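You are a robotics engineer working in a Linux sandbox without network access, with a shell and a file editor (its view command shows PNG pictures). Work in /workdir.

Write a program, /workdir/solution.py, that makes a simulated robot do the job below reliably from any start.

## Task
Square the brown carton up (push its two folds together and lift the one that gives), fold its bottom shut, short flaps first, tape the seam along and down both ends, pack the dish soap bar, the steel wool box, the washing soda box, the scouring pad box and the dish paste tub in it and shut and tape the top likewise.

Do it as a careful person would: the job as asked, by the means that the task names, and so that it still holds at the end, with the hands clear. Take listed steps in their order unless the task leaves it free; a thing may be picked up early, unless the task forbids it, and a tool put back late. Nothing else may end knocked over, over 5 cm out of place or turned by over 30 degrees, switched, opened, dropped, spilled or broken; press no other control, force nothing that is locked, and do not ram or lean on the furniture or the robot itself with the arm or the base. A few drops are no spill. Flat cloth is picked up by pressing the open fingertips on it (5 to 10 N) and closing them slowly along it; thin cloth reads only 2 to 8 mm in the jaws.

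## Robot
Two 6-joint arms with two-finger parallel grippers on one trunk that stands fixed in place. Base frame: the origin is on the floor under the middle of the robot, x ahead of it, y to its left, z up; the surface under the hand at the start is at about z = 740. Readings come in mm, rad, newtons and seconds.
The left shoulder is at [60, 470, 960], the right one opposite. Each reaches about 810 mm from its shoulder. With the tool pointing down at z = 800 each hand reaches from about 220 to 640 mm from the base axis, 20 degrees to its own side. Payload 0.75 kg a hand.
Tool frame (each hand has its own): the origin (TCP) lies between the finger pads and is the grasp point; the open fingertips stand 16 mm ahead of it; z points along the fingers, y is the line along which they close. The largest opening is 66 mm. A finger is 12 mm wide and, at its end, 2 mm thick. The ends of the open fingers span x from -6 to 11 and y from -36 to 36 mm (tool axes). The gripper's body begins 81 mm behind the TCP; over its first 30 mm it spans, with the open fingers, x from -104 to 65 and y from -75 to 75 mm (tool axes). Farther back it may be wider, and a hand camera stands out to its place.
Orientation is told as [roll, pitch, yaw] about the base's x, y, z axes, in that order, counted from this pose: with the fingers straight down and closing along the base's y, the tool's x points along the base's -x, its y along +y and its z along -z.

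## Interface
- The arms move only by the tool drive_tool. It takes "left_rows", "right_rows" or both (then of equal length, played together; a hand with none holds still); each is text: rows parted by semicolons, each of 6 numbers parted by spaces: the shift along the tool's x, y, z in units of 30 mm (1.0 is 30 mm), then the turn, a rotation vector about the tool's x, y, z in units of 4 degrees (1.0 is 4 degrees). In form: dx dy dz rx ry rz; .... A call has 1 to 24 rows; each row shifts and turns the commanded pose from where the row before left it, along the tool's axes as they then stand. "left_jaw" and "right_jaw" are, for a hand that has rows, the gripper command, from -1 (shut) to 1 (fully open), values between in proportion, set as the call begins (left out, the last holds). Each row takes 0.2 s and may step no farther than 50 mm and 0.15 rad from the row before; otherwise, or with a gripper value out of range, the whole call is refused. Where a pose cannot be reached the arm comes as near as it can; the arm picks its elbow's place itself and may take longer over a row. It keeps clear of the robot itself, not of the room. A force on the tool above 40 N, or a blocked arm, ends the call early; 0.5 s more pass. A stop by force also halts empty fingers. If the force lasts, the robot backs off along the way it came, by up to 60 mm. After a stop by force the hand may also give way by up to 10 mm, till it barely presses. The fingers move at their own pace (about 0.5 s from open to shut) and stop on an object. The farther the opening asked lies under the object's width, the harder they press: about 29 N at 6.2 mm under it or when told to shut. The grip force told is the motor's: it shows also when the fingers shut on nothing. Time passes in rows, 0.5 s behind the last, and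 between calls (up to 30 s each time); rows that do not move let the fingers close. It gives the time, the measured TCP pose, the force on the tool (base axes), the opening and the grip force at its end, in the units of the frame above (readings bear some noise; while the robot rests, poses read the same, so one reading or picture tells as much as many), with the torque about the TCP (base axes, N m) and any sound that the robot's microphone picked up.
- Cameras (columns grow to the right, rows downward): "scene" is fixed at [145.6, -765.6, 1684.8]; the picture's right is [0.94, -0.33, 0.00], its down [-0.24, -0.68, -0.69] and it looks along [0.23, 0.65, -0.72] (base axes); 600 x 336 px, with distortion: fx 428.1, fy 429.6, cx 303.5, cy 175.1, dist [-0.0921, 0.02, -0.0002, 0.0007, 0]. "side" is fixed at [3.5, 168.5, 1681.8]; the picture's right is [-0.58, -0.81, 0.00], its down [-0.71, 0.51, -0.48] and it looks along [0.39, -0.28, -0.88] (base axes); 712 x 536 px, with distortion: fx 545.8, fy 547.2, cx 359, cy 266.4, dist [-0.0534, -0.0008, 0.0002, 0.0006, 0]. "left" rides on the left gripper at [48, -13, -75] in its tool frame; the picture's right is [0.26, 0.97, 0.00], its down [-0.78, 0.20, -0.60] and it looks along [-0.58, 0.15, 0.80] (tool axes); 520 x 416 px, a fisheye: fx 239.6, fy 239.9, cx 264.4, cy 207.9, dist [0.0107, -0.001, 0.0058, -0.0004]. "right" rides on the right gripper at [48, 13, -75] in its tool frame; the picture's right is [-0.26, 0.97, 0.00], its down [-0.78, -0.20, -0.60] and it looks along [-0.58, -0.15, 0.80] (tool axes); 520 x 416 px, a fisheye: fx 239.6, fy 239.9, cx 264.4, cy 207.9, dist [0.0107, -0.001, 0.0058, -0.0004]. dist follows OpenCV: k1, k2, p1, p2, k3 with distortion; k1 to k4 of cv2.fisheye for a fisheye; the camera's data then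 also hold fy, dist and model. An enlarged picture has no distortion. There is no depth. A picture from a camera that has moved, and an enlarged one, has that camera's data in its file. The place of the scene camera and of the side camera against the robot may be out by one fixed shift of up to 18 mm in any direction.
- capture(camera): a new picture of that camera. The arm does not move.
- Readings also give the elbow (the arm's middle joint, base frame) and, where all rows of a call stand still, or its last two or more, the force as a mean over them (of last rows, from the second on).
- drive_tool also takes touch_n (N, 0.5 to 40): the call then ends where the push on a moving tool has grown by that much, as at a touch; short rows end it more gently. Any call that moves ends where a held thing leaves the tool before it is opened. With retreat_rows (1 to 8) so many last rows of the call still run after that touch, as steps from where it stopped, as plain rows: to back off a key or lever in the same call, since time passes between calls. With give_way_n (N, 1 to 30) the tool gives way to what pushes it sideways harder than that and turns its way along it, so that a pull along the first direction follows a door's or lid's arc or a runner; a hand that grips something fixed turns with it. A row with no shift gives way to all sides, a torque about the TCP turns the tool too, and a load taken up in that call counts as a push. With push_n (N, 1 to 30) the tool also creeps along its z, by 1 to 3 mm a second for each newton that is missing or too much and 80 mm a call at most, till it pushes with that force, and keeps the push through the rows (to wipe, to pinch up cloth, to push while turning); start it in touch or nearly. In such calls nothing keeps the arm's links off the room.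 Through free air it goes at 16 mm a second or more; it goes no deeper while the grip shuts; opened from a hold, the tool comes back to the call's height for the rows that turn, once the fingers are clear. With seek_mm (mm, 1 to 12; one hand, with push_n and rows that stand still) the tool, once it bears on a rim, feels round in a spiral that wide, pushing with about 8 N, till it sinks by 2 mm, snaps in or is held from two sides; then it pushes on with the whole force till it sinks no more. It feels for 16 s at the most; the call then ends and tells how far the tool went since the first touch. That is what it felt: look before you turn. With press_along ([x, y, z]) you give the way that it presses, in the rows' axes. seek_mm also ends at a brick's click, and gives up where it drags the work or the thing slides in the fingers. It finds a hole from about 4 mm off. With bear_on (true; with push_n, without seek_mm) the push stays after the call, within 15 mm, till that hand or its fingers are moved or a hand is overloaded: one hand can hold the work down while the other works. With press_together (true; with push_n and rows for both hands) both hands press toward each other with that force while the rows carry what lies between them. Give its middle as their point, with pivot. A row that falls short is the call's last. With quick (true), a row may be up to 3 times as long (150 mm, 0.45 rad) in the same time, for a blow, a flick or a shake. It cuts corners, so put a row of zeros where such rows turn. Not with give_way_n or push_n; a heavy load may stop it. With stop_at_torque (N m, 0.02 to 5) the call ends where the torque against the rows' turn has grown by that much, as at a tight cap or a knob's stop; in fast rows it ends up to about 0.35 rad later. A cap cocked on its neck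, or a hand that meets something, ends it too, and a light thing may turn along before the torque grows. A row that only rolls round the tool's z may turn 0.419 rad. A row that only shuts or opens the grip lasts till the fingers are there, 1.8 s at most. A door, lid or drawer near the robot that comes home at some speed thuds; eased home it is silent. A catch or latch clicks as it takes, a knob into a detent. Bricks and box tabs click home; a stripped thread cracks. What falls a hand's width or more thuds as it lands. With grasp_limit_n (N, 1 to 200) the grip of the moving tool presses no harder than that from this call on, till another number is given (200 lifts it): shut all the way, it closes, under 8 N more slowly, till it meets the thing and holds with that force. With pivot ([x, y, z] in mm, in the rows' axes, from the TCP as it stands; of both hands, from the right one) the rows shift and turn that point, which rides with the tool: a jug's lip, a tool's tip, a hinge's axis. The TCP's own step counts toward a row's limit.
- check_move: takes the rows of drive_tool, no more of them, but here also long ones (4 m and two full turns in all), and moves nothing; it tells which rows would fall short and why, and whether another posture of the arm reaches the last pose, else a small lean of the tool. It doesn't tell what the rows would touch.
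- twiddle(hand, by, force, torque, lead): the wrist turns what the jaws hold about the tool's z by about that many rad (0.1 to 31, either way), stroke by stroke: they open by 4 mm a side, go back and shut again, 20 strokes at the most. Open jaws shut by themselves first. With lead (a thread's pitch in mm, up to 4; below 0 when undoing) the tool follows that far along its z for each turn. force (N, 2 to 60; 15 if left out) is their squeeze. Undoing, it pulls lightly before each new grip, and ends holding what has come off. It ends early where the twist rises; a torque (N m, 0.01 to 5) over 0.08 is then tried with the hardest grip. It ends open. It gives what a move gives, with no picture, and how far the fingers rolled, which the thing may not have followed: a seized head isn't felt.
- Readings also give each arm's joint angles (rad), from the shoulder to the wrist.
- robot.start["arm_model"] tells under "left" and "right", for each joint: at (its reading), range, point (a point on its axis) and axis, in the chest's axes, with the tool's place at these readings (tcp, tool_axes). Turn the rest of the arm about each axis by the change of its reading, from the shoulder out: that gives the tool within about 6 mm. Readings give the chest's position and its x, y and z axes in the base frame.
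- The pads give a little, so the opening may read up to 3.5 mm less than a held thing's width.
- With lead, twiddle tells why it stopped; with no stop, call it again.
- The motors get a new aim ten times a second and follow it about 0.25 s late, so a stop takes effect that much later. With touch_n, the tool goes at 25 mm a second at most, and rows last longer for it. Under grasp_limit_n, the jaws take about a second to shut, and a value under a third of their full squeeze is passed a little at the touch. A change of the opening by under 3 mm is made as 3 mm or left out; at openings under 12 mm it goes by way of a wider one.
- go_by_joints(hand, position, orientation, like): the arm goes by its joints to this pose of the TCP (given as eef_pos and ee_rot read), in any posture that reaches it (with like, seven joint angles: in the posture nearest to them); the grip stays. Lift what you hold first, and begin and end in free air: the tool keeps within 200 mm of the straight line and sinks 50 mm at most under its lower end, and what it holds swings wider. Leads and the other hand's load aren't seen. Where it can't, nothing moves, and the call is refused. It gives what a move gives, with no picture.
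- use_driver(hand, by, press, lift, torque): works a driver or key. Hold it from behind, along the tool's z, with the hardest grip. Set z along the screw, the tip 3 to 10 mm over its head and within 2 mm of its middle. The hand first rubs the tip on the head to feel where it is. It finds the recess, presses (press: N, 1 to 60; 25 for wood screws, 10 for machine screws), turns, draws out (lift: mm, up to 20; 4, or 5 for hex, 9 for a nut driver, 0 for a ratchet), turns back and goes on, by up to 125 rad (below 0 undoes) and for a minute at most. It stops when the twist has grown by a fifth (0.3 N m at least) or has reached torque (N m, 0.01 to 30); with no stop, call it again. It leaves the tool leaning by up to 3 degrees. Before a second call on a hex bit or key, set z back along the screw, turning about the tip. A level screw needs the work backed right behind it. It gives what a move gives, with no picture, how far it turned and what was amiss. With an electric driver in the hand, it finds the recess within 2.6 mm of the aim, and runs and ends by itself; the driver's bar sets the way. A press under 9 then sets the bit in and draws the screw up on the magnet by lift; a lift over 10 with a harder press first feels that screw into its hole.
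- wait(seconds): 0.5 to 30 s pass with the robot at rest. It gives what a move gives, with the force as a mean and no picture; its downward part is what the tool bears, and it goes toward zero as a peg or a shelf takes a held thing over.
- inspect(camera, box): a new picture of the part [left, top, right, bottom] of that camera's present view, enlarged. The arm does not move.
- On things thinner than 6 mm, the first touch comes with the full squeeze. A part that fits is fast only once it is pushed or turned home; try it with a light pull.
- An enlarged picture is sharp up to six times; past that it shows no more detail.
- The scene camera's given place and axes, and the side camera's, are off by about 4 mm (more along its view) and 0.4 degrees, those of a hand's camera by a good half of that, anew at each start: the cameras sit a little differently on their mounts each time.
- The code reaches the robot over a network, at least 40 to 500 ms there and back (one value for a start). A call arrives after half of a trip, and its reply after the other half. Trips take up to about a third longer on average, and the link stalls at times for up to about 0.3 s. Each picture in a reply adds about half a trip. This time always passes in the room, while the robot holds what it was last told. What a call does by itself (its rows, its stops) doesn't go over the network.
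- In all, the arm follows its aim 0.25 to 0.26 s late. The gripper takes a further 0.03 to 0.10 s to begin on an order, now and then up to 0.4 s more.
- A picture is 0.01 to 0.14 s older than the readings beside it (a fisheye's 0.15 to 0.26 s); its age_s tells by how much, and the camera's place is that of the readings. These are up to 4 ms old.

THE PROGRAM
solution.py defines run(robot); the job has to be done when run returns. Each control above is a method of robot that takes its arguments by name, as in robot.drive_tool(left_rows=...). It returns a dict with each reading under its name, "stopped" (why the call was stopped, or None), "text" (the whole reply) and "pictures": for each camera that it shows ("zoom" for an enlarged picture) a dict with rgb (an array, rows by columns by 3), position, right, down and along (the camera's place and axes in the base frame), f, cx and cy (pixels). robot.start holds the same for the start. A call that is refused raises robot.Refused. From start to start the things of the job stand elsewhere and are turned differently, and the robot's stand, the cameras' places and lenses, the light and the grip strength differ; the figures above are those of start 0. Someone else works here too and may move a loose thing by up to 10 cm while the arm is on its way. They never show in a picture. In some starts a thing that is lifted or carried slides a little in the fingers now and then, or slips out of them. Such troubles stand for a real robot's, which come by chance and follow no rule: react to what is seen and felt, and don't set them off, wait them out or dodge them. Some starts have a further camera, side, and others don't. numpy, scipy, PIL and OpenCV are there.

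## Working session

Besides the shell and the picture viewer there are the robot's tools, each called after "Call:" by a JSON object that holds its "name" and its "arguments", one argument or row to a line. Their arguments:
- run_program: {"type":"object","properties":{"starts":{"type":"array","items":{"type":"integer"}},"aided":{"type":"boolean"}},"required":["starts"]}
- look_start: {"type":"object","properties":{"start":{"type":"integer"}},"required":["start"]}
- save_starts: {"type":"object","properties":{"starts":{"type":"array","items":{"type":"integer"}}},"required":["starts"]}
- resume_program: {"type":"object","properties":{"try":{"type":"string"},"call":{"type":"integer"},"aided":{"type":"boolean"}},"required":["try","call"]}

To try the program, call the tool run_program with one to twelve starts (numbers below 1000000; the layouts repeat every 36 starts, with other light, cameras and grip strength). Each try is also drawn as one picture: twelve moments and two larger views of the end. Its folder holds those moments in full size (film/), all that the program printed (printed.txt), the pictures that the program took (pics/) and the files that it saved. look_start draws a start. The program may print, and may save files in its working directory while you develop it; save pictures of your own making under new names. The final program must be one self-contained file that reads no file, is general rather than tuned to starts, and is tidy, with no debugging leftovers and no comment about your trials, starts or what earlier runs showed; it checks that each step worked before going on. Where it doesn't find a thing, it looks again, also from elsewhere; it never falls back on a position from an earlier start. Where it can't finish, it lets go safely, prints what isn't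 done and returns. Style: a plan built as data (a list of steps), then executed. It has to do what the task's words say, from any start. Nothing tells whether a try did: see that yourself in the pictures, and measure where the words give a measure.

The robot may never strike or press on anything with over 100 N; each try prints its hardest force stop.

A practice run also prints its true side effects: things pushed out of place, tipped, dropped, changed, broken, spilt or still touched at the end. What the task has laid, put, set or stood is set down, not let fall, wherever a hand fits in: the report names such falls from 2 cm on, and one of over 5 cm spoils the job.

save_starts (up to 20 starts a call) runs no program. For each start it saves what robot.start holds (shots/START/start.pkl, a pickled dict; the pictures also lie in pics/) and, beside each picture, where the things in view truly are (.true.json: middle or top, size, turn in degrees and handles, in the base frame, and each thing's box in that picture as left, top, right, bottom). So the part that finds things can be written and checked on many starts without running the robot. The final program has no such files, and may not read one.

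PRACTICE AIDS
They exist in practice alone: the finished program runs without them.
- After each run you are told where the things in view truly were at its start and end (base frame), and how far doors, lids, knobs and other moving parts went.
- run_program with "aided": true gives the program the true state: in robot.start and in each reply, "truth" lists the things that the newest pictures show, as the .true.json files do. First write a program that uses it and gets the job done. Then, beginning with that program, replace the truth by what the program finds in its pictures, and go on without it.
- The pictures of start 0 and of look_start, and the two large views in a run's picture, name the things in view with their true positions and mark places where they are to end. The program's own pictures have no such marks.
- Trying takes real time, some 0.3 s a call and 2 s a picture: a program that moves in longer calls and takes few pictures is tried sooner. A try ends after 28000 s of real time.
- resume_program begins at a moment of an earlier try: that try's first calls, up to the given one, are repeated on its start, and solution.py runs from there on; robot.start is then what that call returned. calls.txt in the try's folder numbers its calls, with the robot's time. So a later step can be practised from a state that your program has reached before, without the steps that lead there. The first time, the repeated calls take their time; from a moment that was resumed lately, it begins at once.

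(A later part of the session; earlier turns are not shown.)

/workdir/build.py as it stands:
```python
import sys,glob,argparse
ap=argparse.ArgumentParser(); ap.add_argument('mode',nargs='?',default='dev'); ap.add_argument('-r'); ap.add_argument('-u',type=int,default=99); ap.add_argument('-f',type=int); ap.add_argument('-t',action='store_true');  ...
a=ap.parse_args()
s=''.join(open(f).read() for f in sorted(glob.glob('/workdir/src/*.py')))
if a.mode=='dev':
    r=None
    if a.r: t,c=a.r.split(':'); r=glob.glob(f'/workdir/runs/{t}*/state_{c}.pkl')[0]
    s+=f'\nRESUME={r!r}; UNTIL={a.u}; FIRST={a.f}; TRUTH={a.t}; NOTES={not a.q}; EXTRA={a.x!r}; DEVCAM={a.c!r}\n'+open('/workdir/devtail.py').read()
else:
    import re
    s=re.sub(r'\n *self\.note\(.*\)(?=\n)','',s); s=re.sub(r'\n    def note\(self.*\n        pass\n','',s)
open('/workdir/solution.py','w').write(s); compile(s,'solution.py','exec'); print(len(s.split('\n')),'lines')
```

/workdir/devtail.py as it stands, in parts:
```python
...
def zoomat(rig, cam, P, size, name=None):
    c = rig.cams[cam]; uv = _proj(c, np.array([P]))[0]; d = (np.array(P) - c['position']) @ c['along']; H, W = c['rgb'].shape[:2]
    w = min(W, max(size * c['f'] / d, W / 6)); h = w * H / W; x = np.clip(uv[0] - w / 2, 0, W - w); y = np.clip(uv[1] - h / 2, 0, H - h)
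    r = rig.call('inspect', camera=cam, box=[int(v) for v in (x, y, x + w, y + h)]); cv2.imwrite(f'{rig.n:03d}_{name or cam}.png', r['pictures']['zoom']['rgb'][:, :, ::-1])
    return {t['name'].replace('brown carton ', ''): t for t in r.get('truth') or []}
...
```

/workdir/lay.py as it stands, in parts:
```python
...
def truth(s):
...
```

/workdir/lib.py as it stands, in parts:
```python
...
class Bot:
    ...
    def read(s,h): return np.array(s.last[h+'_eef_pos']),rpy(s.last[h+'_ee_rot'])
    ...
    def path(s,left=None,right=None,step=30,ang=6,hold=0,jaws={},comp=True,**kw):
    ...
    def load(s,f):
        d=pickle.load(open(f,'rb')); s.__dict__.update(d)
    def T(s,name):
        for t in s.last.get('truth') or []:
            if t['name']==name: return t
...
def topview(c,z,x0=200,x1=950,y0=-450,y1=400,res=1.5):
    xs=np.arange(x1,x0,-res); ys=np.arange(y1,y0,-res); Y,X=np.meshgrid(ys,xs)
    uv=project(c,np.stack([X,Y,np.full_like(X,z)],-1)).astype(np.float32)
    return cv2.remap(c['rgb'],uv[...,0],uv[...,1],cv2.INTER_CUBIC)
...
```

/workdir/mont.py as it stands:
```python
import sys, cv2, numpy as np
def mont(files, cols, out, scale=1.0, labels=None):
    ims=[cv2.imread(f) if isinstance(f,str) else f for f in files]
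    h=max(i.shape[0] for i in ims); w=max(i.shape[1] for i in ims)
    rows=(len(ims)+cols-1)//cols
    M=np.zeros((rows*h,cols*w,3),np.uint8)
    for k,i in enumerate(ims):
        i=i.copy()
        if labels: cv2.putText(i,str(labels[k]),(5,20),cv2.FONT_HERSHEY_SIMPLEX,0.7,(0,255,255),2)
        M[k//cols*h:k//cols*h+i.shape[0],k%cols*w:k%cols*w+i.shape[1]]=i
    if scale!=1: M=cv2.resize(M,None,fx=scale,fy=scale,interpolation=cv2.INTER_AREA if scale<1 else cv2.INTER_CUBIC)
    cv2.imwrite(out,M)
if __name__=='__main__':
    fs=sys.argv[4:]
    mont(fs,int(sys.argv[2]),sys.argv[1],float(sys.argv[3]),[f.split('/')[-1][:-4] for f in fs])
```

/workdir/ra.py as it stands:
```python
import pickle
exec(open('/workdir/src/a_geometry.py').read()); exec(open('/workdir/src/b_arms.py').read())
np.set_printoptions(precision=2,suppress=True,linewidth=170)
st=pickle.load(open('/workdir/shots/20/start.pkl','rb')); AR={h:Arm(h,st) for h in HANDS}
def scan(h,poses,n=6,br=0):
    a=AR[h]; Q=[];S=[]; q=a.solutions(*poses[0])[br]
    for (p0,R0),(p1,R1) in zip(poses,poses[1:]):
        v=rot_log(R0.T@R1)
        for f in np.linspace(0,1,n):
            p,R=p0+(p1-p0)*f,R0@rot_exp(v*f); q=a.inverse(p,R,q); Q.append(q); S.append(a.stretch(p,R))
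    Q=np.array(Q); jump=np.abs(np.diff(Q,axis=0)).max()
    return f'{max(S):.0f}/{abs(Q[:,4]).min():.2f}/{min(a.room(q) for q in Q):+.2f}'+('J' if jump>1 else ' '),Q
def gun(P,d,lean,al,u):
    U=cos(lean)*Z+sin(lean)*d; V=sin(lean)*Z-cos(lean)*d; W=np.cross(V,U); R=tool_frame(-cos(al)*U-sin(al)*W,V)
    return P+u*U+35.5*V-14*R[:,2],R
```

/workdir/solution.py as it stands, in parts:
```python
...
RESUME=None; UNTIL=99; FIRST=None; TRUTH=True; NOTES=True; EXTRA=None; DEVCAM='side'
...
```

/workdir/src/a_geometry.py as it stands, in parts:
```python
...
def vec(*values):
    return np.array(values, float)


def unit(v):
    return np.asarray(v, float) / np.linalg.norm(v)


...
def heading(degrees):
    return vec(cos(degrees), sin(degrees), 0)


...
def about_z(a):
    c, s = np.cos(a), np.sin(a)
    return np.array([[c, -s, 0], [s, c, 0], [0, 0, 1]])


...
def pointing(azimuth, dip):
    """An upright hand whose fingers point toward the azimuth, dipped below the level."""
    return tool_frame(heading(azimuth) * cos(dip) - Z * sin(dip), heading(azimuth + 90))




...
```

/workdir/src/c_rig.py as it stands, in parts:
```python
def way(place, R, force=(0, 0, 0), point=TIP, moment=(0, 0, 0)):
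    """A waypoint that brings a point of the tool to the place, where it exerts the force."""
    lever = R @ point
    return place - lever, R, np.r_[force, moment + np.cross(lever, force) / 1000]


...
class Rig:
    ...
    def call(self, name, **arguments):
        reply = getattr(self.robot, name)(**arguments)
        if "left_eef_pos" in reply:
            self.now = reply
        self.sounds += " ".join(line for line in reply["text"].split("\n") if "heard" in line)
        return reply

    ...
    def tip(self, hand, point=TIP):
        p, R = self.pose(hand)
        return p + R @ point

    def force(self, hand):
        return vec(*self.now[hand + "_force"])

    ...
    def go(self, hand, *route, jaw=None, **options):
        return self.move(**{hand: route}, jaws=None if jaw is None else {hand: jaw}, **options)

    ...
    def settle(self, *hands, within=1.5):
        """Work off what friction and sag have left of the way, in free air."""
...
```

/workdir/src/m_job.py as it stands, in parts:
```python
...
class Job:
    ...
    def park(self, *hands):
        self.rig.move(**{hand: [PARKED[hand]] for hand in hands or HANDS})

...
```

```bash
cd /workdir; cat > /tmp/s.py <<'E'
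exec(open('/workdir/ra.py').read())
for xc,ys in((385,50),(365,50),(365,110),(385,110)):
  for psi in(-35,-40,-45,-50,-55):
    o=[]; d=heading(psi); c=vec(xc,ys,912)
    for al in(-56,-64):
      for u in (218,):
        G=lambda s,z,l: gun(c+s*d+z*Z,d,l,al,u)
        o.append(scan('right',[G(-145,40,5),G(-140,-55,5),G(-115,-55,5),G(-115,14,5),G(-30,14,10)])[0])
        for l in(52,62): o.append(scan('right',[G(-30,14,10),G(85,14,l-10),G(115,0,l),G(115,-55,l),G(135,-55,l-10)])[0])
        o.append('|')
    print(xc,ys,psi,*o)
E
python3 /tmp/s.py
```

```text
385 50 -35 577/0.58/+0.77  576/0.67/+0.47  585/0.66/+0.32  | 552/0.40/+0.86  548/0.43/+0.56  557/0.42/+0.42  |
385 50 -40 592/0.66/+0.59  543/0.64/+0.61  550/0.62/+0.48  | 568/0.47/+0.77  516/0.39/+0.67  522/0.37/+0.55  |
385 50 -45 608/0.73/+0.16  539/0.58/+0.73  539/0.55/+0.61  | 585/0.52/+0.66  514/0.34/+0.78  514/0.32/+0.67  |
385 50 -50 625/0.78/+0.16  544/0.52/+0.84  544/0.49/+0.73  | 603/0.60/+0.36  521/0.29/+0.88  521/0.26/+0.77  |
385 50 -55 642/0.85/+0.16  551/0.46/+0.86  551/0.42/+0.83  | 621/0.69/+0.16  528/0.24/+0.91  528/0.19/+0.87J |
365 50 -35 574/0.59/+0.79  558/0.64/+0.55  566/0.63/+0.41  | 549/0.42/+0.87  530/0.40/+0.62  538/0.39/+0.50  |
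365 50 -40 589/0.67/+0.63  527/0.60/+0.68  531/0.59/+0.55  | 565/0.47/+0.78  502/0.37/+0.74  503/0.35/+0.62  |
365 50 -45 605/0.73/+0.25  532/0.55/+0.79  532/0.52/+0.67  | 583/0.54/+0.67  507/0.32/+0.84  507/0.29/+0.72  |
365 50 -50 622/0.78/+0.16  537/0.49/+0.90  537/0.47/+0.78  | 601/0.62/+0.42  514/0.26/+0.93  514/0.25/+0.82  |
365 50 -55 639/0.86/+0.16  545/0.44/+0.89  545/0.39/+0.88  | 619/0.71/+0.16  523/0.22/+0.93  523/0.16/+0.92J |
365 110 -35 623/0.73/+0.16  579/0.72/+0.46  585/0.70/+0.32  | 599/0.53/+0.46  552/0.46/+0.54  558/0.45/+0.42  |
365 110 -40 639/0.83/+0.16  573/0.65/+0.60  573/0.62/+0.49  | 616/0.59/+0.16  549/0.40/+0.66  549/0.37/+0.55  |
365 110 -45 656/0.88/+0.16  578/0.58/+0.70  578/0.55/+0.62  | 634/0.66/+0.16  555/0.34/+0.77  555/0.32/+0.67  |
365 110 -50 673/0.95/+0.16  585/0.51/+0.66  585/0.46/+0.66  | 653/0.74/+0.16  563/0.28/+0.74  563/0.22/+0.74  |
365 110 -55 691/1.04/+0.16  592/0.42/+0.58  592/0.38/+0.58  | 672/0.84/+0.16  572/0.20/+0.69  572/0.18/+0.69J |
385 110 -35 626/0.73/+0.16  596/0.76/+0.34  603/0.74/+0.18  | 602/0.52/+0.40  569/0.49/+0.47  576/0.48/+0.34  |
385 110 -40 642/0.84/+0.16  580/0.69/+0.53  580/0.66/+0.41  | 619/0.59/+0.16  556/0.44/+0.60  556/0.41/+0.49  |
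385 110 -45 658/0.90/+0.16  585/0.62/+0.66  585/0.59/+0.55  | 636/0.65/+0.16  561/0.37/+0.71  561/0.35/+0.61  |
385 110 -50 676/0.97/+0.16  591/0.55/+0.61  591/0.49/+0.61  | 655/0.74/+0.16  568/0.31/+0.71  568/0.26/+0.71  |
385 110 -55 693/1.06/+0.16  598/0.45/+0.48  598/0.41/+0.48  | 674/0.83/+0.16  577/0.22/+0.66  577/0.19/+0.66J |
```

```bash
cd /workdir; cat > /tmp/s.py <<'E'
exec(open('/workdir/ra.py').read())
for xc,ys in((380,10),(380,50),(370,80),(360,105)):
  for psi in(-30,-35,-40,-45):
    o=[]; d=heading(psi); c=vec(xc,ys,912)
    for al in(-56,-66,-76):
      for u in (218,):
        G=lambda s,z,l: gun(c+s*d+z*Z,d,l,al,u)
        o.append(scan('right',[G(-132,30,5),G(-132,-55,5),G(-115,-55,5),G(-115,14,5),G(-30,14,10)])[0])
        for l in(58,): o.append(scan('right',[G(-30,14,10),G(85,14,l-10),G(115,0,l),G(115,-55,l),G(135,-55,l-10)])[0])
        o.append('|')
    print(xc,ys,psi,*o)
E
python3 /tmp/s.py
```

```text
380 10 -30 522/0.45/+1.03  601/0.66/+0.25  | 489/0.22/+1.06  565/0.37/+0.42  | 460/0.05/+0.68J 532/0.10/+0.51  |
380 10 -35 534/0.51/+0.98  567/0.64/+0.45  | 503/0.32/+1.01  532/0.34/+0.55  | 475/0.06/+0.92  499/0.06/+0.62  |
380 10 -40 548/0.58/+0.91  534/0.59/+0.59  | 518/0.36/+0.95  499/0.30/+0.66  | 491/0.18/+0.95  467/0.01/+0.71  |
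380 10 -45 563/0.67/+0.83  508/0.55/+0.70  | 534/0.42/+0.89  477/0.27/+0.77  | 509/0.31/+0.88  450/0.08/+0.80  |
380 50 -30 553/0.51/+0.89  611/0.70/+0.10  | 521/0.27/+0.94  576/0.39/+0.37  | 493/0.08/+0.90  543/0.09/+0.47  |
380 50 -35 566/0.58/+0.81  577/0.66/+0.41  | 535/0.37/+0.88  542/0.36/+0.51  | 508/0.12/+0.88  511/0.09/+0.58J |
380 50 -40 580/0.66/+0.72  542/0.62/+0.55  | 551/0.42/+0.82  508/0.32/+0.63  | 525/0.23/+0.82  478/0.06/+0.68  |
380 50 -45 596/0.73/+0.53  537/0.55/+0.68  | 567/0.48/+0.74  507/0.26/+0.74  | 543/0.35/+0.75  481/0.04/-0.00J |
370 80 -30 575/0.57/+0.76  611/0.73/+0.09  | 543/0.33/+0.85  576/0.41/+0.37  | 516/0.11/+0.85  545/0.11/+0.46J |
370 80 -35 589/0.65/+0.64  577/0.67/+0.41  | 558/0.42/+0.78  543/0.36/+0.51  | 533/0.18/+0.79  512/0.06/+0.58J |
370 80 -40 604/0.74/+0.34  552/0.62/+0.56  | 575/0.47/+0.69  521/0.32/+0.63  | 550/0.29/+0.72  495/0.05/+0.68  |
370 80 -45 619/0.79/+0.16  556/0.56/+0.68  | 592/0.54/+0.57  527/0.26/+0.74  | 569/0.41/+0.65  502/0.08/+0.77  |
360 105 -30 593/0.63/+0.57  611/0.74/+0.10  | 563/0.38/+0.76  577/0.42/+0.37  | 537/0.15/+0.78  546/0.13/+0.46J |
360 105 -35 608/0.72/+0.16  576/0.69/+0.41  | 578/0.47/+0.67  543/0.38/+0.51  | 553/0.23/+0.71  513/0.09/+0.57J |
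360 105 -40 623/0.81/+0.16  568/0.62/+0.56  | 595/0.52/+0.54  538/0.31/+0.63  | 571/0.34/+0.64  513/0.02/+0.67J |
360 105 -45 639/0.86/+0.16  573/0.55/+0.68  | 612/0.60/+0.16  544/0.26/+0.74  | 590/0.46/+0.52  520/0.07/+0.76J |
```

```bash
cd /workdir
cat > /tmp/g.py <<'E'
import sys; sys.path.insert(0,'/workdir')
from lib import *
from lay import truth
for s in range(36):
    st=pickle.load(open(f'/workdir/shots/{s}/start.pkl','rb')); res=[]
    for cam in('side','scene'):
        c=st['pictures'][cam]; v=topview(c,795,500,850,-350,350,1.5).astype(float); r,g,b=v[...,0],v[...,1],v[...,2]
        m=((r>1.9*g)&(r>1.9*b)&(r>60)).astype(np.uint8); d=cv2.distanceTransform(cv2.morphologyEx(m,cv2.MORPH_CLOSE,np.ones((5,5))),cv2.DIST_L2,5); d[:,int((350+150)/1.5):]=0
        i,j=np.unravel_index(d.argmax(),d.shape); res.append((d.max()*1.5,850-1.5*i,350-1.5*j))
    rr,x,y=max(res); T=truth(s); xg,yg=x+9.5,y-36
    print(s,f'r{rr:.0f} gun {xg:.0f},{yg:.0f}  handle end dist {np.hypot(xg+16-60,yg-135+470):.0f} az {np.degrees(np.arctan2(yg-135+470,xg-44)):.0f} roll from left {np.hypot(x-60,y-470):.0f}',T.get('red tape gun',{}).get('centre',''), 'nearest item to handle end',min(int(np.hypot(t['centre'][0]-xg-16,t['centre'][1]-yg+155)) for k,t in T.items() if k.split()[-1] in('bar','box','tub')))
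E
python3 /tmp/g.py
```

```text
0 r37 gun 620,104  handle end dist 724 az 37 roll from left 641  nearest item to handle end 104
1 r37 gun 696,72  handle end dist 769 az 32 roll from left 723  nearest item to handle end 148
2 r38 gun 622,64  handle end dist 702 az 35 roll from left 666  nearest item to handle end 119
3 r38 gun 672,-26  handle end dist 700 az 26 roll from left 758  nearest item to handle end 112
4 r37 gun 648,-85  handle end dist 654 az 22 roll from left 777  nearest item to handle end 98
5 r37 gun 732,-30  handle end dist 753 az 24 roll from left 809  nearest item to handle end 111
6 r38 gun 658,23  handle end dist 711 az 30 roll from left 718  nearest item to handle end 74
7 r37 gun 638,32  handle end dist 698 az 32 roll from left 696  nearest item to handle end 134
8 r36 gun 680,77  handle end dist 757 az 33 roll from left 707  nearest item to handle end 106
9 r27 gun 648,-73  handle end dist 658 az 23 roll from left 769  nearest item to handle end 75
10 r38 gun 674,112  handle end dist 772 az 35 roll from left 685  nearest item to handle end 94
11 r36 gun 705,-18  handle end dist 733 az 26 roll from left 780  nearest item to handle end 74
12 r38 gun 663,88  handle end dist 749 az 34 roll from left 687  nearest item to handle end 150
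13 r37 gun 692,86  handle end dist 772 az 33 roll from left 713  nearest item to handle end 117
14 r37 gun 676,118  handle end dist 778 az 36 roll from left 685  nearest item to handle end 132
15 r37 gun 698,107  handle end dist 789 az 34 roll from left 708 [680.0, 109.0, 769.0] nearest item to handle end 158
16 r38 gun 640,76  handle end dist 724 az 35 roll from left 674  nearest item to handle end 102
17 r38 gun 654,-31  handle end dist 682 az 26 roll from left 747  nearest item to handle end 67
18 r38 gun 634,96  handle end dist 731 az 36 roll from left 658  nearest item to handle end 76
19 r38 gun 670,-82  handle end dist 676 az 22 roll from left 792  nearest item to handle end 87
20 r37 gun 645,-20  handle end dist 678 az 28 roll from left 733  nearest item to handle end 108
21 r36 gun 630,101  handle end dist 730 az 37 roll from left 652  nearest item to handle end 104
22 r38 gun 660,-37  handle end dist 684 az 26 roll from left 755  nearest item to handle end 75
23 r37 gun 621,0  handle end dist 667 az 30 roll from left 701 [608.0, 7.0, 769.0] nearest item to handle end 92
24 r37 gun 604,194  handle end dist 771 az 43 roll from left 586 [600.0, 167.0, 769.0] nearest item to handle end 140
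25 r37 gun 616,116  handle end dist 729 az 38 roll from left 633  nearest item to handle end 104
26 r38 gun 602,18  handle end dist 660 az 32 roll from left 675  nearest item to handle end 105
27 r38 gun 666,26  handle end dist 719 az 30 roll from left 723  nearest item to handle end 93
28 r37 gun 693,-76  handle end dist 699 az 22 roll from left 806  nearest item to handle end 62
29 r37 gun 692,-25  handle end dist 718 az 26 roll from left 773  nearest item to handle end 90
30 r37 gun 624,18  handle end dist 679 az 31 roll from left 693  nearest item to handle end 61
31 r38 gun 628,118  handle end dist 739 az 38 roll from left 642  nearest item to handle end 101
32 r38 gun 696,-2  handle end dist 732 az 27 roll from left 764  nearest item to handle end 70
33 r38 gun 684,90  handle end dist 769 az 34 roll from left 704  nearest item to handle end 120
34 r38 gun 708,53  handle end dist 769 az 30 roll from left 744  nearest item to handle end 137
35 r37 gun 682,11  handle end dist 726 az 28 roll from left 745  nearest item to handle end 78
```

```bash
cd /workdir; cat > x.py <<'E'
def where():
    t=zoomat(rig,'side',vec(660,-20,770),300)['red tape gun']; print('  gun',t['centre'],t['yaw'],t['tilt'],t['handles']); return t
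def edge(az,dip,sg=1): return pointing(az,dip)@about_z(sg*np.pi/2)
where()
for h,P,az,mv in(('right',vec(677,-165,789),27,vec(-30,0,0)),('left',vec(635,30,798),-38,vec(-25,0,0)),):
    R=edge(az,46)
    rig.go(h,way(P+120*Z-60*heading(az),R),way(P+25*Z,R),jaw=0); rig.settle(h); rig.go(h,way(P+3*Z,R),way(P-2*Z,R,-7*Z),step=6,hold=1); t0=rig.tip(h); print(t0,rig.force(h)); where()
    rig.go(h,way(P-2*Z+mv,R,-7*Z+4*unit(mv)),step=4,hold=1); print(rig.tip(h)-t0,rig.force(h)); where()
    rig.go(h,way(P+mv+20*Z,R),way(P+mv+120*Z-60*heading(az),R),step=15); where(); job.park(h)
E
python3 build.py -t -r 056:2 -x /workdir/x.py
```

```text
613 lines
```

Call:
{"name": "resume_program", "arguments": {
  "try": "056_start20",
  "call": 2,
  "aided": true
}}

```text
start 20: the program crashed; ended at 4 s after 1 calls; force stops 0; side effects: none; picture: runs/057_start20/film.png
truly, at the start (base frame, mm): brown carton middle [441.0, 70.0, 742.0], turned -90.0 degrees; dish soap bar middle [344.0, -255.0, 755.0], turned -88.0 degrees; brown carton inside top [396.0, 70.0, 813.0], turned -90.0 degrees; steel wool box middle [425.0, -255.0, 760.0], turned -92.0 degrees; washing soda box middle [506.0, -255.0, 758.0], turned -89.0 degrees; scouring pad box middle [587.0, -255.0, 759.0], turned -91.0 degrees; dish paste tub middle [650.0, -343.0, 759.0], turned -104.0 degrees; brown carton left wall middle [441.0, 100.0, 748.0], turned to 2.0 degrees (shut 90.0, open 0.0); brown carton left bottom flap middle [359.0, 100.0, 748.0], turned to 0.0 degrees (shut 90.0, open 0.0); folded blue t-shirt middle [461.0, -424.0, 770.0], turned -89.0 degrees; brown carton front bottom flap middle [355.0, 70.0, 742.0], turned to 0.0 degrees (shut 90.0, open 0.0); folded cream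 t-shirt middle [467.0, -419.0, 750.0], turned -91.0 degrees; brown carton left top flap middle [523.0, 100.0, 748.0], turned to 0.0 degrees (shut 90.0, open 0.0); brown carton front top flap middle [527.0, 70.0, 742.0], turned to 0.0 degrees (shut 90.0, open 0.0); brown carton back wall middle [441.0, -70.0, 751.0], turned to 178.0 degrees (shut 90.0, open 0.0); brown carton back bottom flap middle [355.0, -70.0, 751.0], turned to 0.0 degrees (shut 90.0, open 0.0)
truly, at the end (base frame, mm): brown carton middle [441.0, 70.0, 742.0], turned -90.0 degrees; dish soap bar middle [344.0, -255.0, 755.0], turned -88.0 degrees; brown carton inside top [396.0, 70.0, 813.0], turned -90.0 degrees; steel wool box middle [425.0, -255.0, 760.0], turned -92.0 degrees; washing soda box middle [506.0, -255.0, 758.0], turned -89.0 degrees; scouring pad box middle [587.0, -255.0, 759.0], turned -91.0 degrees; dish paste tub middle [650.0, -343.0, 759.0], turned -104.0 degrees; folded blue t-shirt middle [461.0, -424.0, 770.0], turned -89.0 degrees; folded cream t-shirt middle [467.0, -419.0, 750.0], turned -91.0 degrees; brown carton left bottom flap middle [359.0, 100.0, 748.0], turned to 0.0 degrees (shut 90.0, open 0.0); brown carton right bottom flap middle [359.0, -100.0, 744.0], turned to -0.0 degrees (shut 90.0, open 0.0); brown carton back bottom flap middle [355.0, -70.0, 751.0], turned to 0.0 degrees (shut 90.0, open 0.0); brown carton left wall middle [441.0, 100.0, 748.0], turned to 2.0 degrees (shut 90.0, open 0.0); brown carton front bottom flap middle [355.0, 70.0, 742.0], turned to 0.0 degrees (shut 90.0, open 0.0); brown carton right wall middle [441.0, -100.0, 744.0], turned to 2.0 degrees (shut 90.0, open 0.0); brown carton back wall middle [441.0, -70.0, 751.0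], turned to 178.0 degrees (shut 90.0, open 0.0)
truly, parts that move: brown carton left wall turns from 90 (shut) to 0 (open) degrees: 2 at the start, 2 to 2 on the way, 2 at the end; brown carton left bottom flap turns from 90 (shut) to 0 (open) degrees: 0 at the start, 0 to 0 on the way, 0 at the end; brown carton front bottom flap turns from 90 (shut) to 0 (open) degrees: 0 at the start, 0 to 0 on the way, 0 at the end; brown carton left top flap turns from 90 (shut) to 0 (open) degrees: 0 at the start, 0 to 0 on the way, 0 at the end; brown carton front top flap turns from 90 (shut) to 0 (open) degrees: 0 at the start, 0 to 0 on the way, 0 at the end; brown carton back wall turns from 90 (shut) to 0 (open) degrees: 178 at the start, 178 to 178 on the way, 178 at the end; brown carton back bottom flap turns from 90 (shut) to 0 (open) degrees: 0 at the start, 0 to 0 on the way, 0 at the end; brown carton right bottom flap turns from 90 (shut) to 0 (open) degrees: -0 at the start, -0 to -0 on the way, -0 at the end
Traceback (most recent call last):
  File "solution.py", line 604, in run
    if EXTRA: return exec(open(EXTRA).read(), dict(globals(), job=job, rig=job.rig))
                     ~~~~^^^^^^^^^^^^^^^^^^^^^^^^^^^^^^^^^^^^^^^^^^^^^^^^^^^^^^^^^^^
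  File "<string>", line 4, in <module>
  File "<string>", line 2, in where
KeyError: 'red tape gun'
```

```bash
cd /workdir; sed -i "s/vec(660,-20,770),300/vec(690,90,770),100/" x.py; python3 build.py -t -r 056:2 -x /workdir/x.py
```

```text
613 lines
```

Call:
{"name": "resume_program", "arguments": {
  "try": "056_start20",
  "call": 2,
  "aided": true
}}

```text
start 20: the program crashed; ended at 3 s after 1 calls; force stops 0; side effects: none; picture: runs/058_start20/film.png
truly, at the start (base frame, mm): brown carton middle [441.0, 70.0, 742.0], turned -90.0 degrees; dish soap bar middle [344.0, -255.0, 755.0], turned -88.0 degrees; brown carton inside top [396.0, 70.0, 813.0], turned -90.0 degrees; steel wool box middle [425.0, -255.0, 760.0], turned -92.0 degrees; washing soda box middle [506.0, -255.0, 758.0], turned -89.0 degrees; scouring pad box middle [587.0, -255.0, 759.0], turned -91.0 degrees; dish paste tub middle [650.0, -343.0, 759.0], turned -104.0 degrees; brown carton left wall middle [441.0, 100.0, 748.0], turned to 2.0 degrees (shut 90.0, open 0.0); brown carton left bottom flap middle [359.0, 100.0, 748.0], turned to 0.0 degrees (shut 90.0, open 0.0); folded blue t-shirt middle [461.0, -424.0, 770.0], turned -89.0 degrees; brown carton front bottom flap middle [355.0, 70.0, 742.0], turned to 0.0 degrees (shut 90.0, open 0.0); folded cream t-shirt middle [467.0, -419.0, 750.0], turned -91.0 degrees; brown carton left top flap middle [523.0, 100.0, 748.0], turned to 0.0 degrees (shut 90.0, open 0.0); brown carton front top flap middle [527.0, 70.0, 742.0], turned to 0.0 degrees (shut 90.0, open 0.0); brown carton back wall middle [441.0, -70.0, 751.0], turned to 178.0 degrees (shut 90.0, open 0.0); brown carton back bottom flap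 middle [355.0, -70.0, 751.0], turned to 0.0 degrees (shut 90.0, open 0.0)
truly, at the end (base frame, mm): brown carton middle [441.0, 70.0, 742.0], turned -90.0 degrees; dish soap bar middle [344.0, -255.0, 755.0], turned -88.0 degrees; brown carton inside top [396.0, 70.0, 813.0], turned -90.0 degrees; steel wool box middle [425.0, -255.0, 760.0], turned -92.0 degrees; washing soda box middle [506.0, -255.0, 758.0], turned -89.0 degrees; scouring pad box middle [587.0, -255.0, 759.0], turned -91.0 degrees; dish paste tub middle [650.0, -343.0, 759.0], turned -104.0 degrees; folded blue t-shirt middle [461.0, -424.0, 770.0], turned -89.0 degrees; folded cream t-shirt middle [467.0, -419.0, 750.0], turned -91.0 degrees; brown carton left bottom flap middle [359.0, 100.0, 748.0], turned to 0.0 degrees (shut 90.0, open 0.0); brown carton right bottom flap middle [359.0, -100.0, 744.0], turned to -0.0 degrees (shut 90.0, open 0.0); brown carton back bottom flap middle [355.0, -70.0, 751.0], turned to 0.0 degrees (shut 90.0, open 0.0); brown carton left wall middle [441.0, 100.0, 748.0], turned to 2.0 degrees (shut 90.0, open 0.0); brown carton front bottom flap middle [355.0, 70.0, 742.0], turned to 0.0 degrees (shut 90.0, open 0.0); brown carton right wall middle [441.0, -100.0, 744.0], turned to 2.0 degrees (shut 90.0, open 0.0); brown carton back wall middle [441.0, -70.0, 751.0], turned to 178.0 degrees (shut 90.0, open 0.0)
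truly, parts that move: brown carton left wall turns from 90 (shut) to 0 (open) degrees: 2 at the start, 2 to 2 on the way, 2 at the end; brown carton left bottom flap turns from 90 (shut) to 0 (open) degrees: 0 at the start, 0 to 0 on the way, 0 at the end; brown carton front bottom flap turns from 90 (shut) to 0 (open) degrees: 0 at the start, 0 to 0 on the way, 0 at the end; brown carton left top flap turns from 90 (shut) to 0 (open) degrees: 0 at the start, 0 to 0 on the way, 0 at the end; brown carton front top flap turns from 90 (shut) to 0 (open) degrees: 0 at the start, 0 to 0 on the way, 0 at the end; brown carton back wall turns from 90 (shut) to 0 (open) degrees: 178 at the start, 178 to 178 on the way, 178 at the end; brown carton back bottom flap turns from 90 (shut) to 0 (open) degrees: 0 at the start, 0 to 0 on the way, 0 at the end; brown carton right bottom flap turns from 90 (shut) to 0 (open) degrees: -0 at the start, -0 to -0 on the way, -0 at the end
Traceback (most recent call last):
  File "solution.py", line 604, in run
    if EXTRA: return exec(open(EXTRA).read(), dict(globals(), job=job, rig=job.rig))
                     ~~~~^^^^^^^^^^^^^^^^^^^^^^^^^^^^^^^^^^^^^^^^^^^^^^^^^^^^^^^^^^^
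  File "<string>", line 4, in <module>
  File "<string>", line 2, in where
KeyError: 'red tape gun'
```

```bash
cd /workdir; python3 - <<'E'
s=open('x.py').read().split('\n')
s[0:2]=['import lib','def where():',"    r=rig.call('inspect',camera='side',box=[150,260,470,500]); c=r['pictures']['zoom']; cv2.imwrite(f'{rig.n:03d}_g.png',c['rgb'][:,:,::-1]); v=lib.topview(c,795,500,850,-200,200,1.).astype(float); m=((v[...,0]>1.9*v[...,1])&(v[...,0]>1.9*v[...,2])&(v[...,0]>60)).astype(np.uint8)",
"    d=cv2.distanceTransform(cv2.morphologyEx(m,cv2.MORPH_CLOSE,np.ones((7,7))),cv2.DIST_L2,5); i,j=np.unravel_index(d.argmax(),d.shape); print('  hub',850-i,200-j,round(d.max()),'handle x at y=-120:',850-np.nonzero(m[100:300,320])[0].mean()-100 if m[100:300,320].any() else None)"]
open('x.py','w').write('\n'.join(s))
E
python3 build.py -t -r 056:2 -x /workdir/x.py
```

```text
613 lines
```

Call:
{"name": "resume_program", "arguments": {
  "try": "056_start20",
  "call": 2
}}

```text
start 20: the program ran to its end; ended at 38 s after 21 calls; force stops 0; side effects: none; picture: runs/059_start20/film.png
truly, at the start (base frame, mm): brown carton middle [441.0, 70.0, 742.0], turned -90.0 degrees; dish soap bar middle [344.0, -255.0, 755.0], turned -88.0 degrees; brown carton inside top [396.0, 70.0, 813.0], turned -90.0 degrees; steel wool box middle [425.0, -255.0, 760.0], turned -92.0 degrees; washing soda box middle [506.0, -255.0, 758.0], turned -89.0 degrees; scouring pad box middle [587.0, -255.0, 759.0], turned -91.0 degrees; dish paste tub middle [650.0, -343.0, 759.0], turned -104.0 degrees; brown carton left wall middle [441.0, 100.0, 748.0], turned to 2.0 degrees (shut 90.0, open 0.0); brown carton left bottom flap middle [359.0, 100.0, 748.0], turned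 to 0.0 degrees (shut 90.0, open 0.0); folded blue t-shirt middle [461.0, -424.0, 770.0], turned -89.0 degrees; brown carton front bottom flap middle [355.0, 70.0, 742.0], turned to 0.0 degrees (shut 90.0, open 0.0); folded cream t-shirt middle [467.0, -419.0, 750.0], turned -91.0 degrees; brown carton left top flap middle [523.0, 100.0, 748.0], turned to 0.0 degrees (shut 90.0, open 0.0); brown carton front top flap middle [527.0, 70.0, 742.0], turned to 0.0 degrees (shut 90.0, open 0.0); brown carton back wall middle [441.0, -70.0, 751.0], turned to 178.0 degrees (shut 90.0, open 0.0); brown carton back bottom flap middle [355.0, -70.0, 751.0], turned to 0.0 degrees (shut 90.0, open 0.0)
truly, at the end (base frame, mm): brown carton middle [441.0, 70.0, 742.0], turned -90.0 degrees; dish soap bar middle [344.0, -255.0, 755.0], turned -88.0 degrees; brown carton inside top [396.0, 70.0, 813.0], turned -90.0 degrees; steel wool box middle [425.0, -255.0, 760.0], turned -92.0 degrees; washing soda box middle [506.0, -255.0, 758.0], turned -89.0 degrees; scouring pad box middle [587.0, -255.0, 759.0], turned -91.0 degrees; dish paste tub middle [650.0, -343.0, 759.0], turned -104.0 degrees; folded blue t-shirt middle [461.0, -424.0, 770.0], turned -89.0 degrees; folded cream t-shirt middle [467.0, -419.0, 750.0], turned -91.0 degrees; brown carton left bottom flap middle [359.0, 100.0, 748.0], turned to 0.0 degrees (shut 90.0, open 0.0); brown carton right bottom flap middle [359.0, -100.0, 744.0], turned to -0.0 degrees (shut 90.0, open 0.0); brown carton back bottom flap middle [355.0, -70.0, 751.0], turned to 0.0 degrees (shut 90.0, open 0.0); brown carton left wall middle [441.0, 100.0, 748.0], turned to 2.0 degrees (shut 90.0, open 0.0); brown carton front bottom flap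 middle [355.0, 70.0, 742.0], turned to 0.0 degrees (shut 90.0, open 0.0); brown carton right wall middle [441.0, -100.0, 744.0], turned to 2.0 degrees (shut 90.0, open 0.0); brown carton back wall middle [441.0, -70.0, 751.0], turned to 178.0 degrees (shut 90.0, open 0.0)
truly, parts that move: brown carton left wall turns from 90 (shut) to 0 (open) degrees: 2 at the start, 2 to 2 on the way, 2 at the end; brown carton left bottom flap turns from 90 (shut) to 0 (open) degrees: 0 at the start, 0 to 0 on the way, 0 at the end; brown carton front bottom flap turns from 90 (shut) to 0 (open) degrees: 0 at the start, 0 to 0 on the way, 0 at the end; brown carton left top flap turns from 90 (shut) to 0 (open) degrees: 0 at the start, 0 to 0 on the way, 0 at the end; brown carton front top flap turns from 90 (shut) to 0 (open) degrees: 0 at the start, 0 to 0 on the way, 0 at the end; brown carton back wall turns from 90 (shut) to 0 (open) degrees: 178 at the start, 178 to 178 on the way, 178 at the end; brown carton back bottom flap turns from 90 (shut) to 0 (open) degrees: 0 at the start, 0 to 0 on the way, 0 at the end; brown carton right bottom flap turns from 90 (shut) to 0 (open) degrees: -0 at the start, -0 to -0 on the way, -0 at the end
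  hub 636 16 36 handle x at y=-120: 667.0
[ 675.7 -170.3  775. ] [1.7 0.  4. ]
  hub 634 5 34 handle x at y=-120: 669.0
[-33.9   6.1  -0.4] [9.4 3.6 0.1]
  hub 653 9 34 handle x at y=-120: 641.0
  hub 658 20 36 handle x at y=-120: 640.0
[637.7  29.3 793.9] [-12.2   8.8  11. ]
  hub 660 20 36 handle x at y=-120: 642.5
[-29.7  -2.5  -4.3] [11.9 -6.5  3.7]
  hub 636 23 34 handle x at y=-120: 648.0
  hub 645 22 36 handle x at y=-120: 655.0
```

```bash
cd /workdir; python3 mont.py v/m.png 3 0.6 $(ls runs/059_start20/*_g.png | sed -n '1,3p;5,7p')
```

```text
(no output)
```

View /workdir/v/m.png

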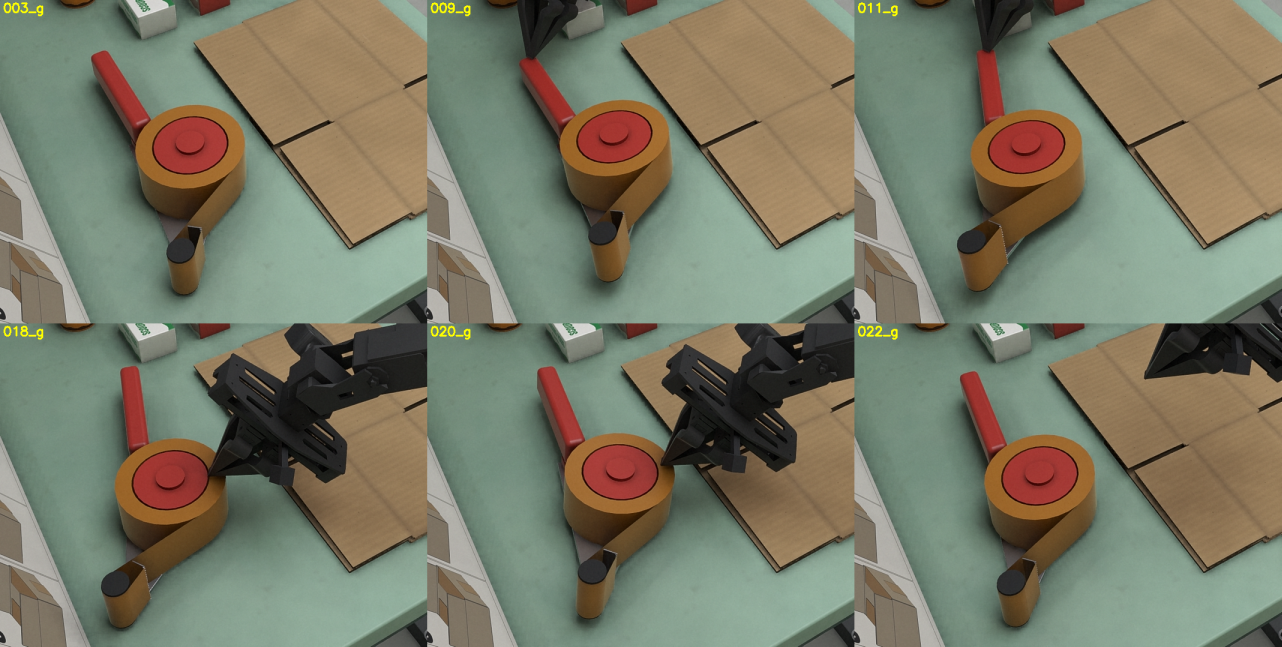

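```bash
cd /workdir; cat > /tmp/g.py <<'E'
import sys; sys.path.insert(0,'/workdir')
from lib import *
o=[]
for s in (5,34,15,1,11,20,24,28):
    st=pickle.load(open(f'/workdir/shots/{s}/start.pkl','rb')); c=st['pictures']['side']
    v=topview(c,745,450,950,-380,340,2.).copy()
    for x in range(500,950,100): cv2.line(v,(0,(950-x)//2),(8,(950-x)//2),(255,255,0)); cv2.putText(v,str(x),(10,(950-x)//2+4),0,0.35,(255,255,0))
    for y in range(-300,340,100): cv2.putText(v,str(y),((340-y)//2-10,245),0,0.35,(255,255,0))
    cv2.putText(v,str(s),(320,20),0,0.6,(255,0,255),2); o.append(v)
cv2.imwrite('/workdir/v/m.png',np.vstack([np.hstack(o[:4]),np.hstack(o[4:])])[:,:,::-1])
E
python3 /tmp/g.py
```

```text
(no output)
```

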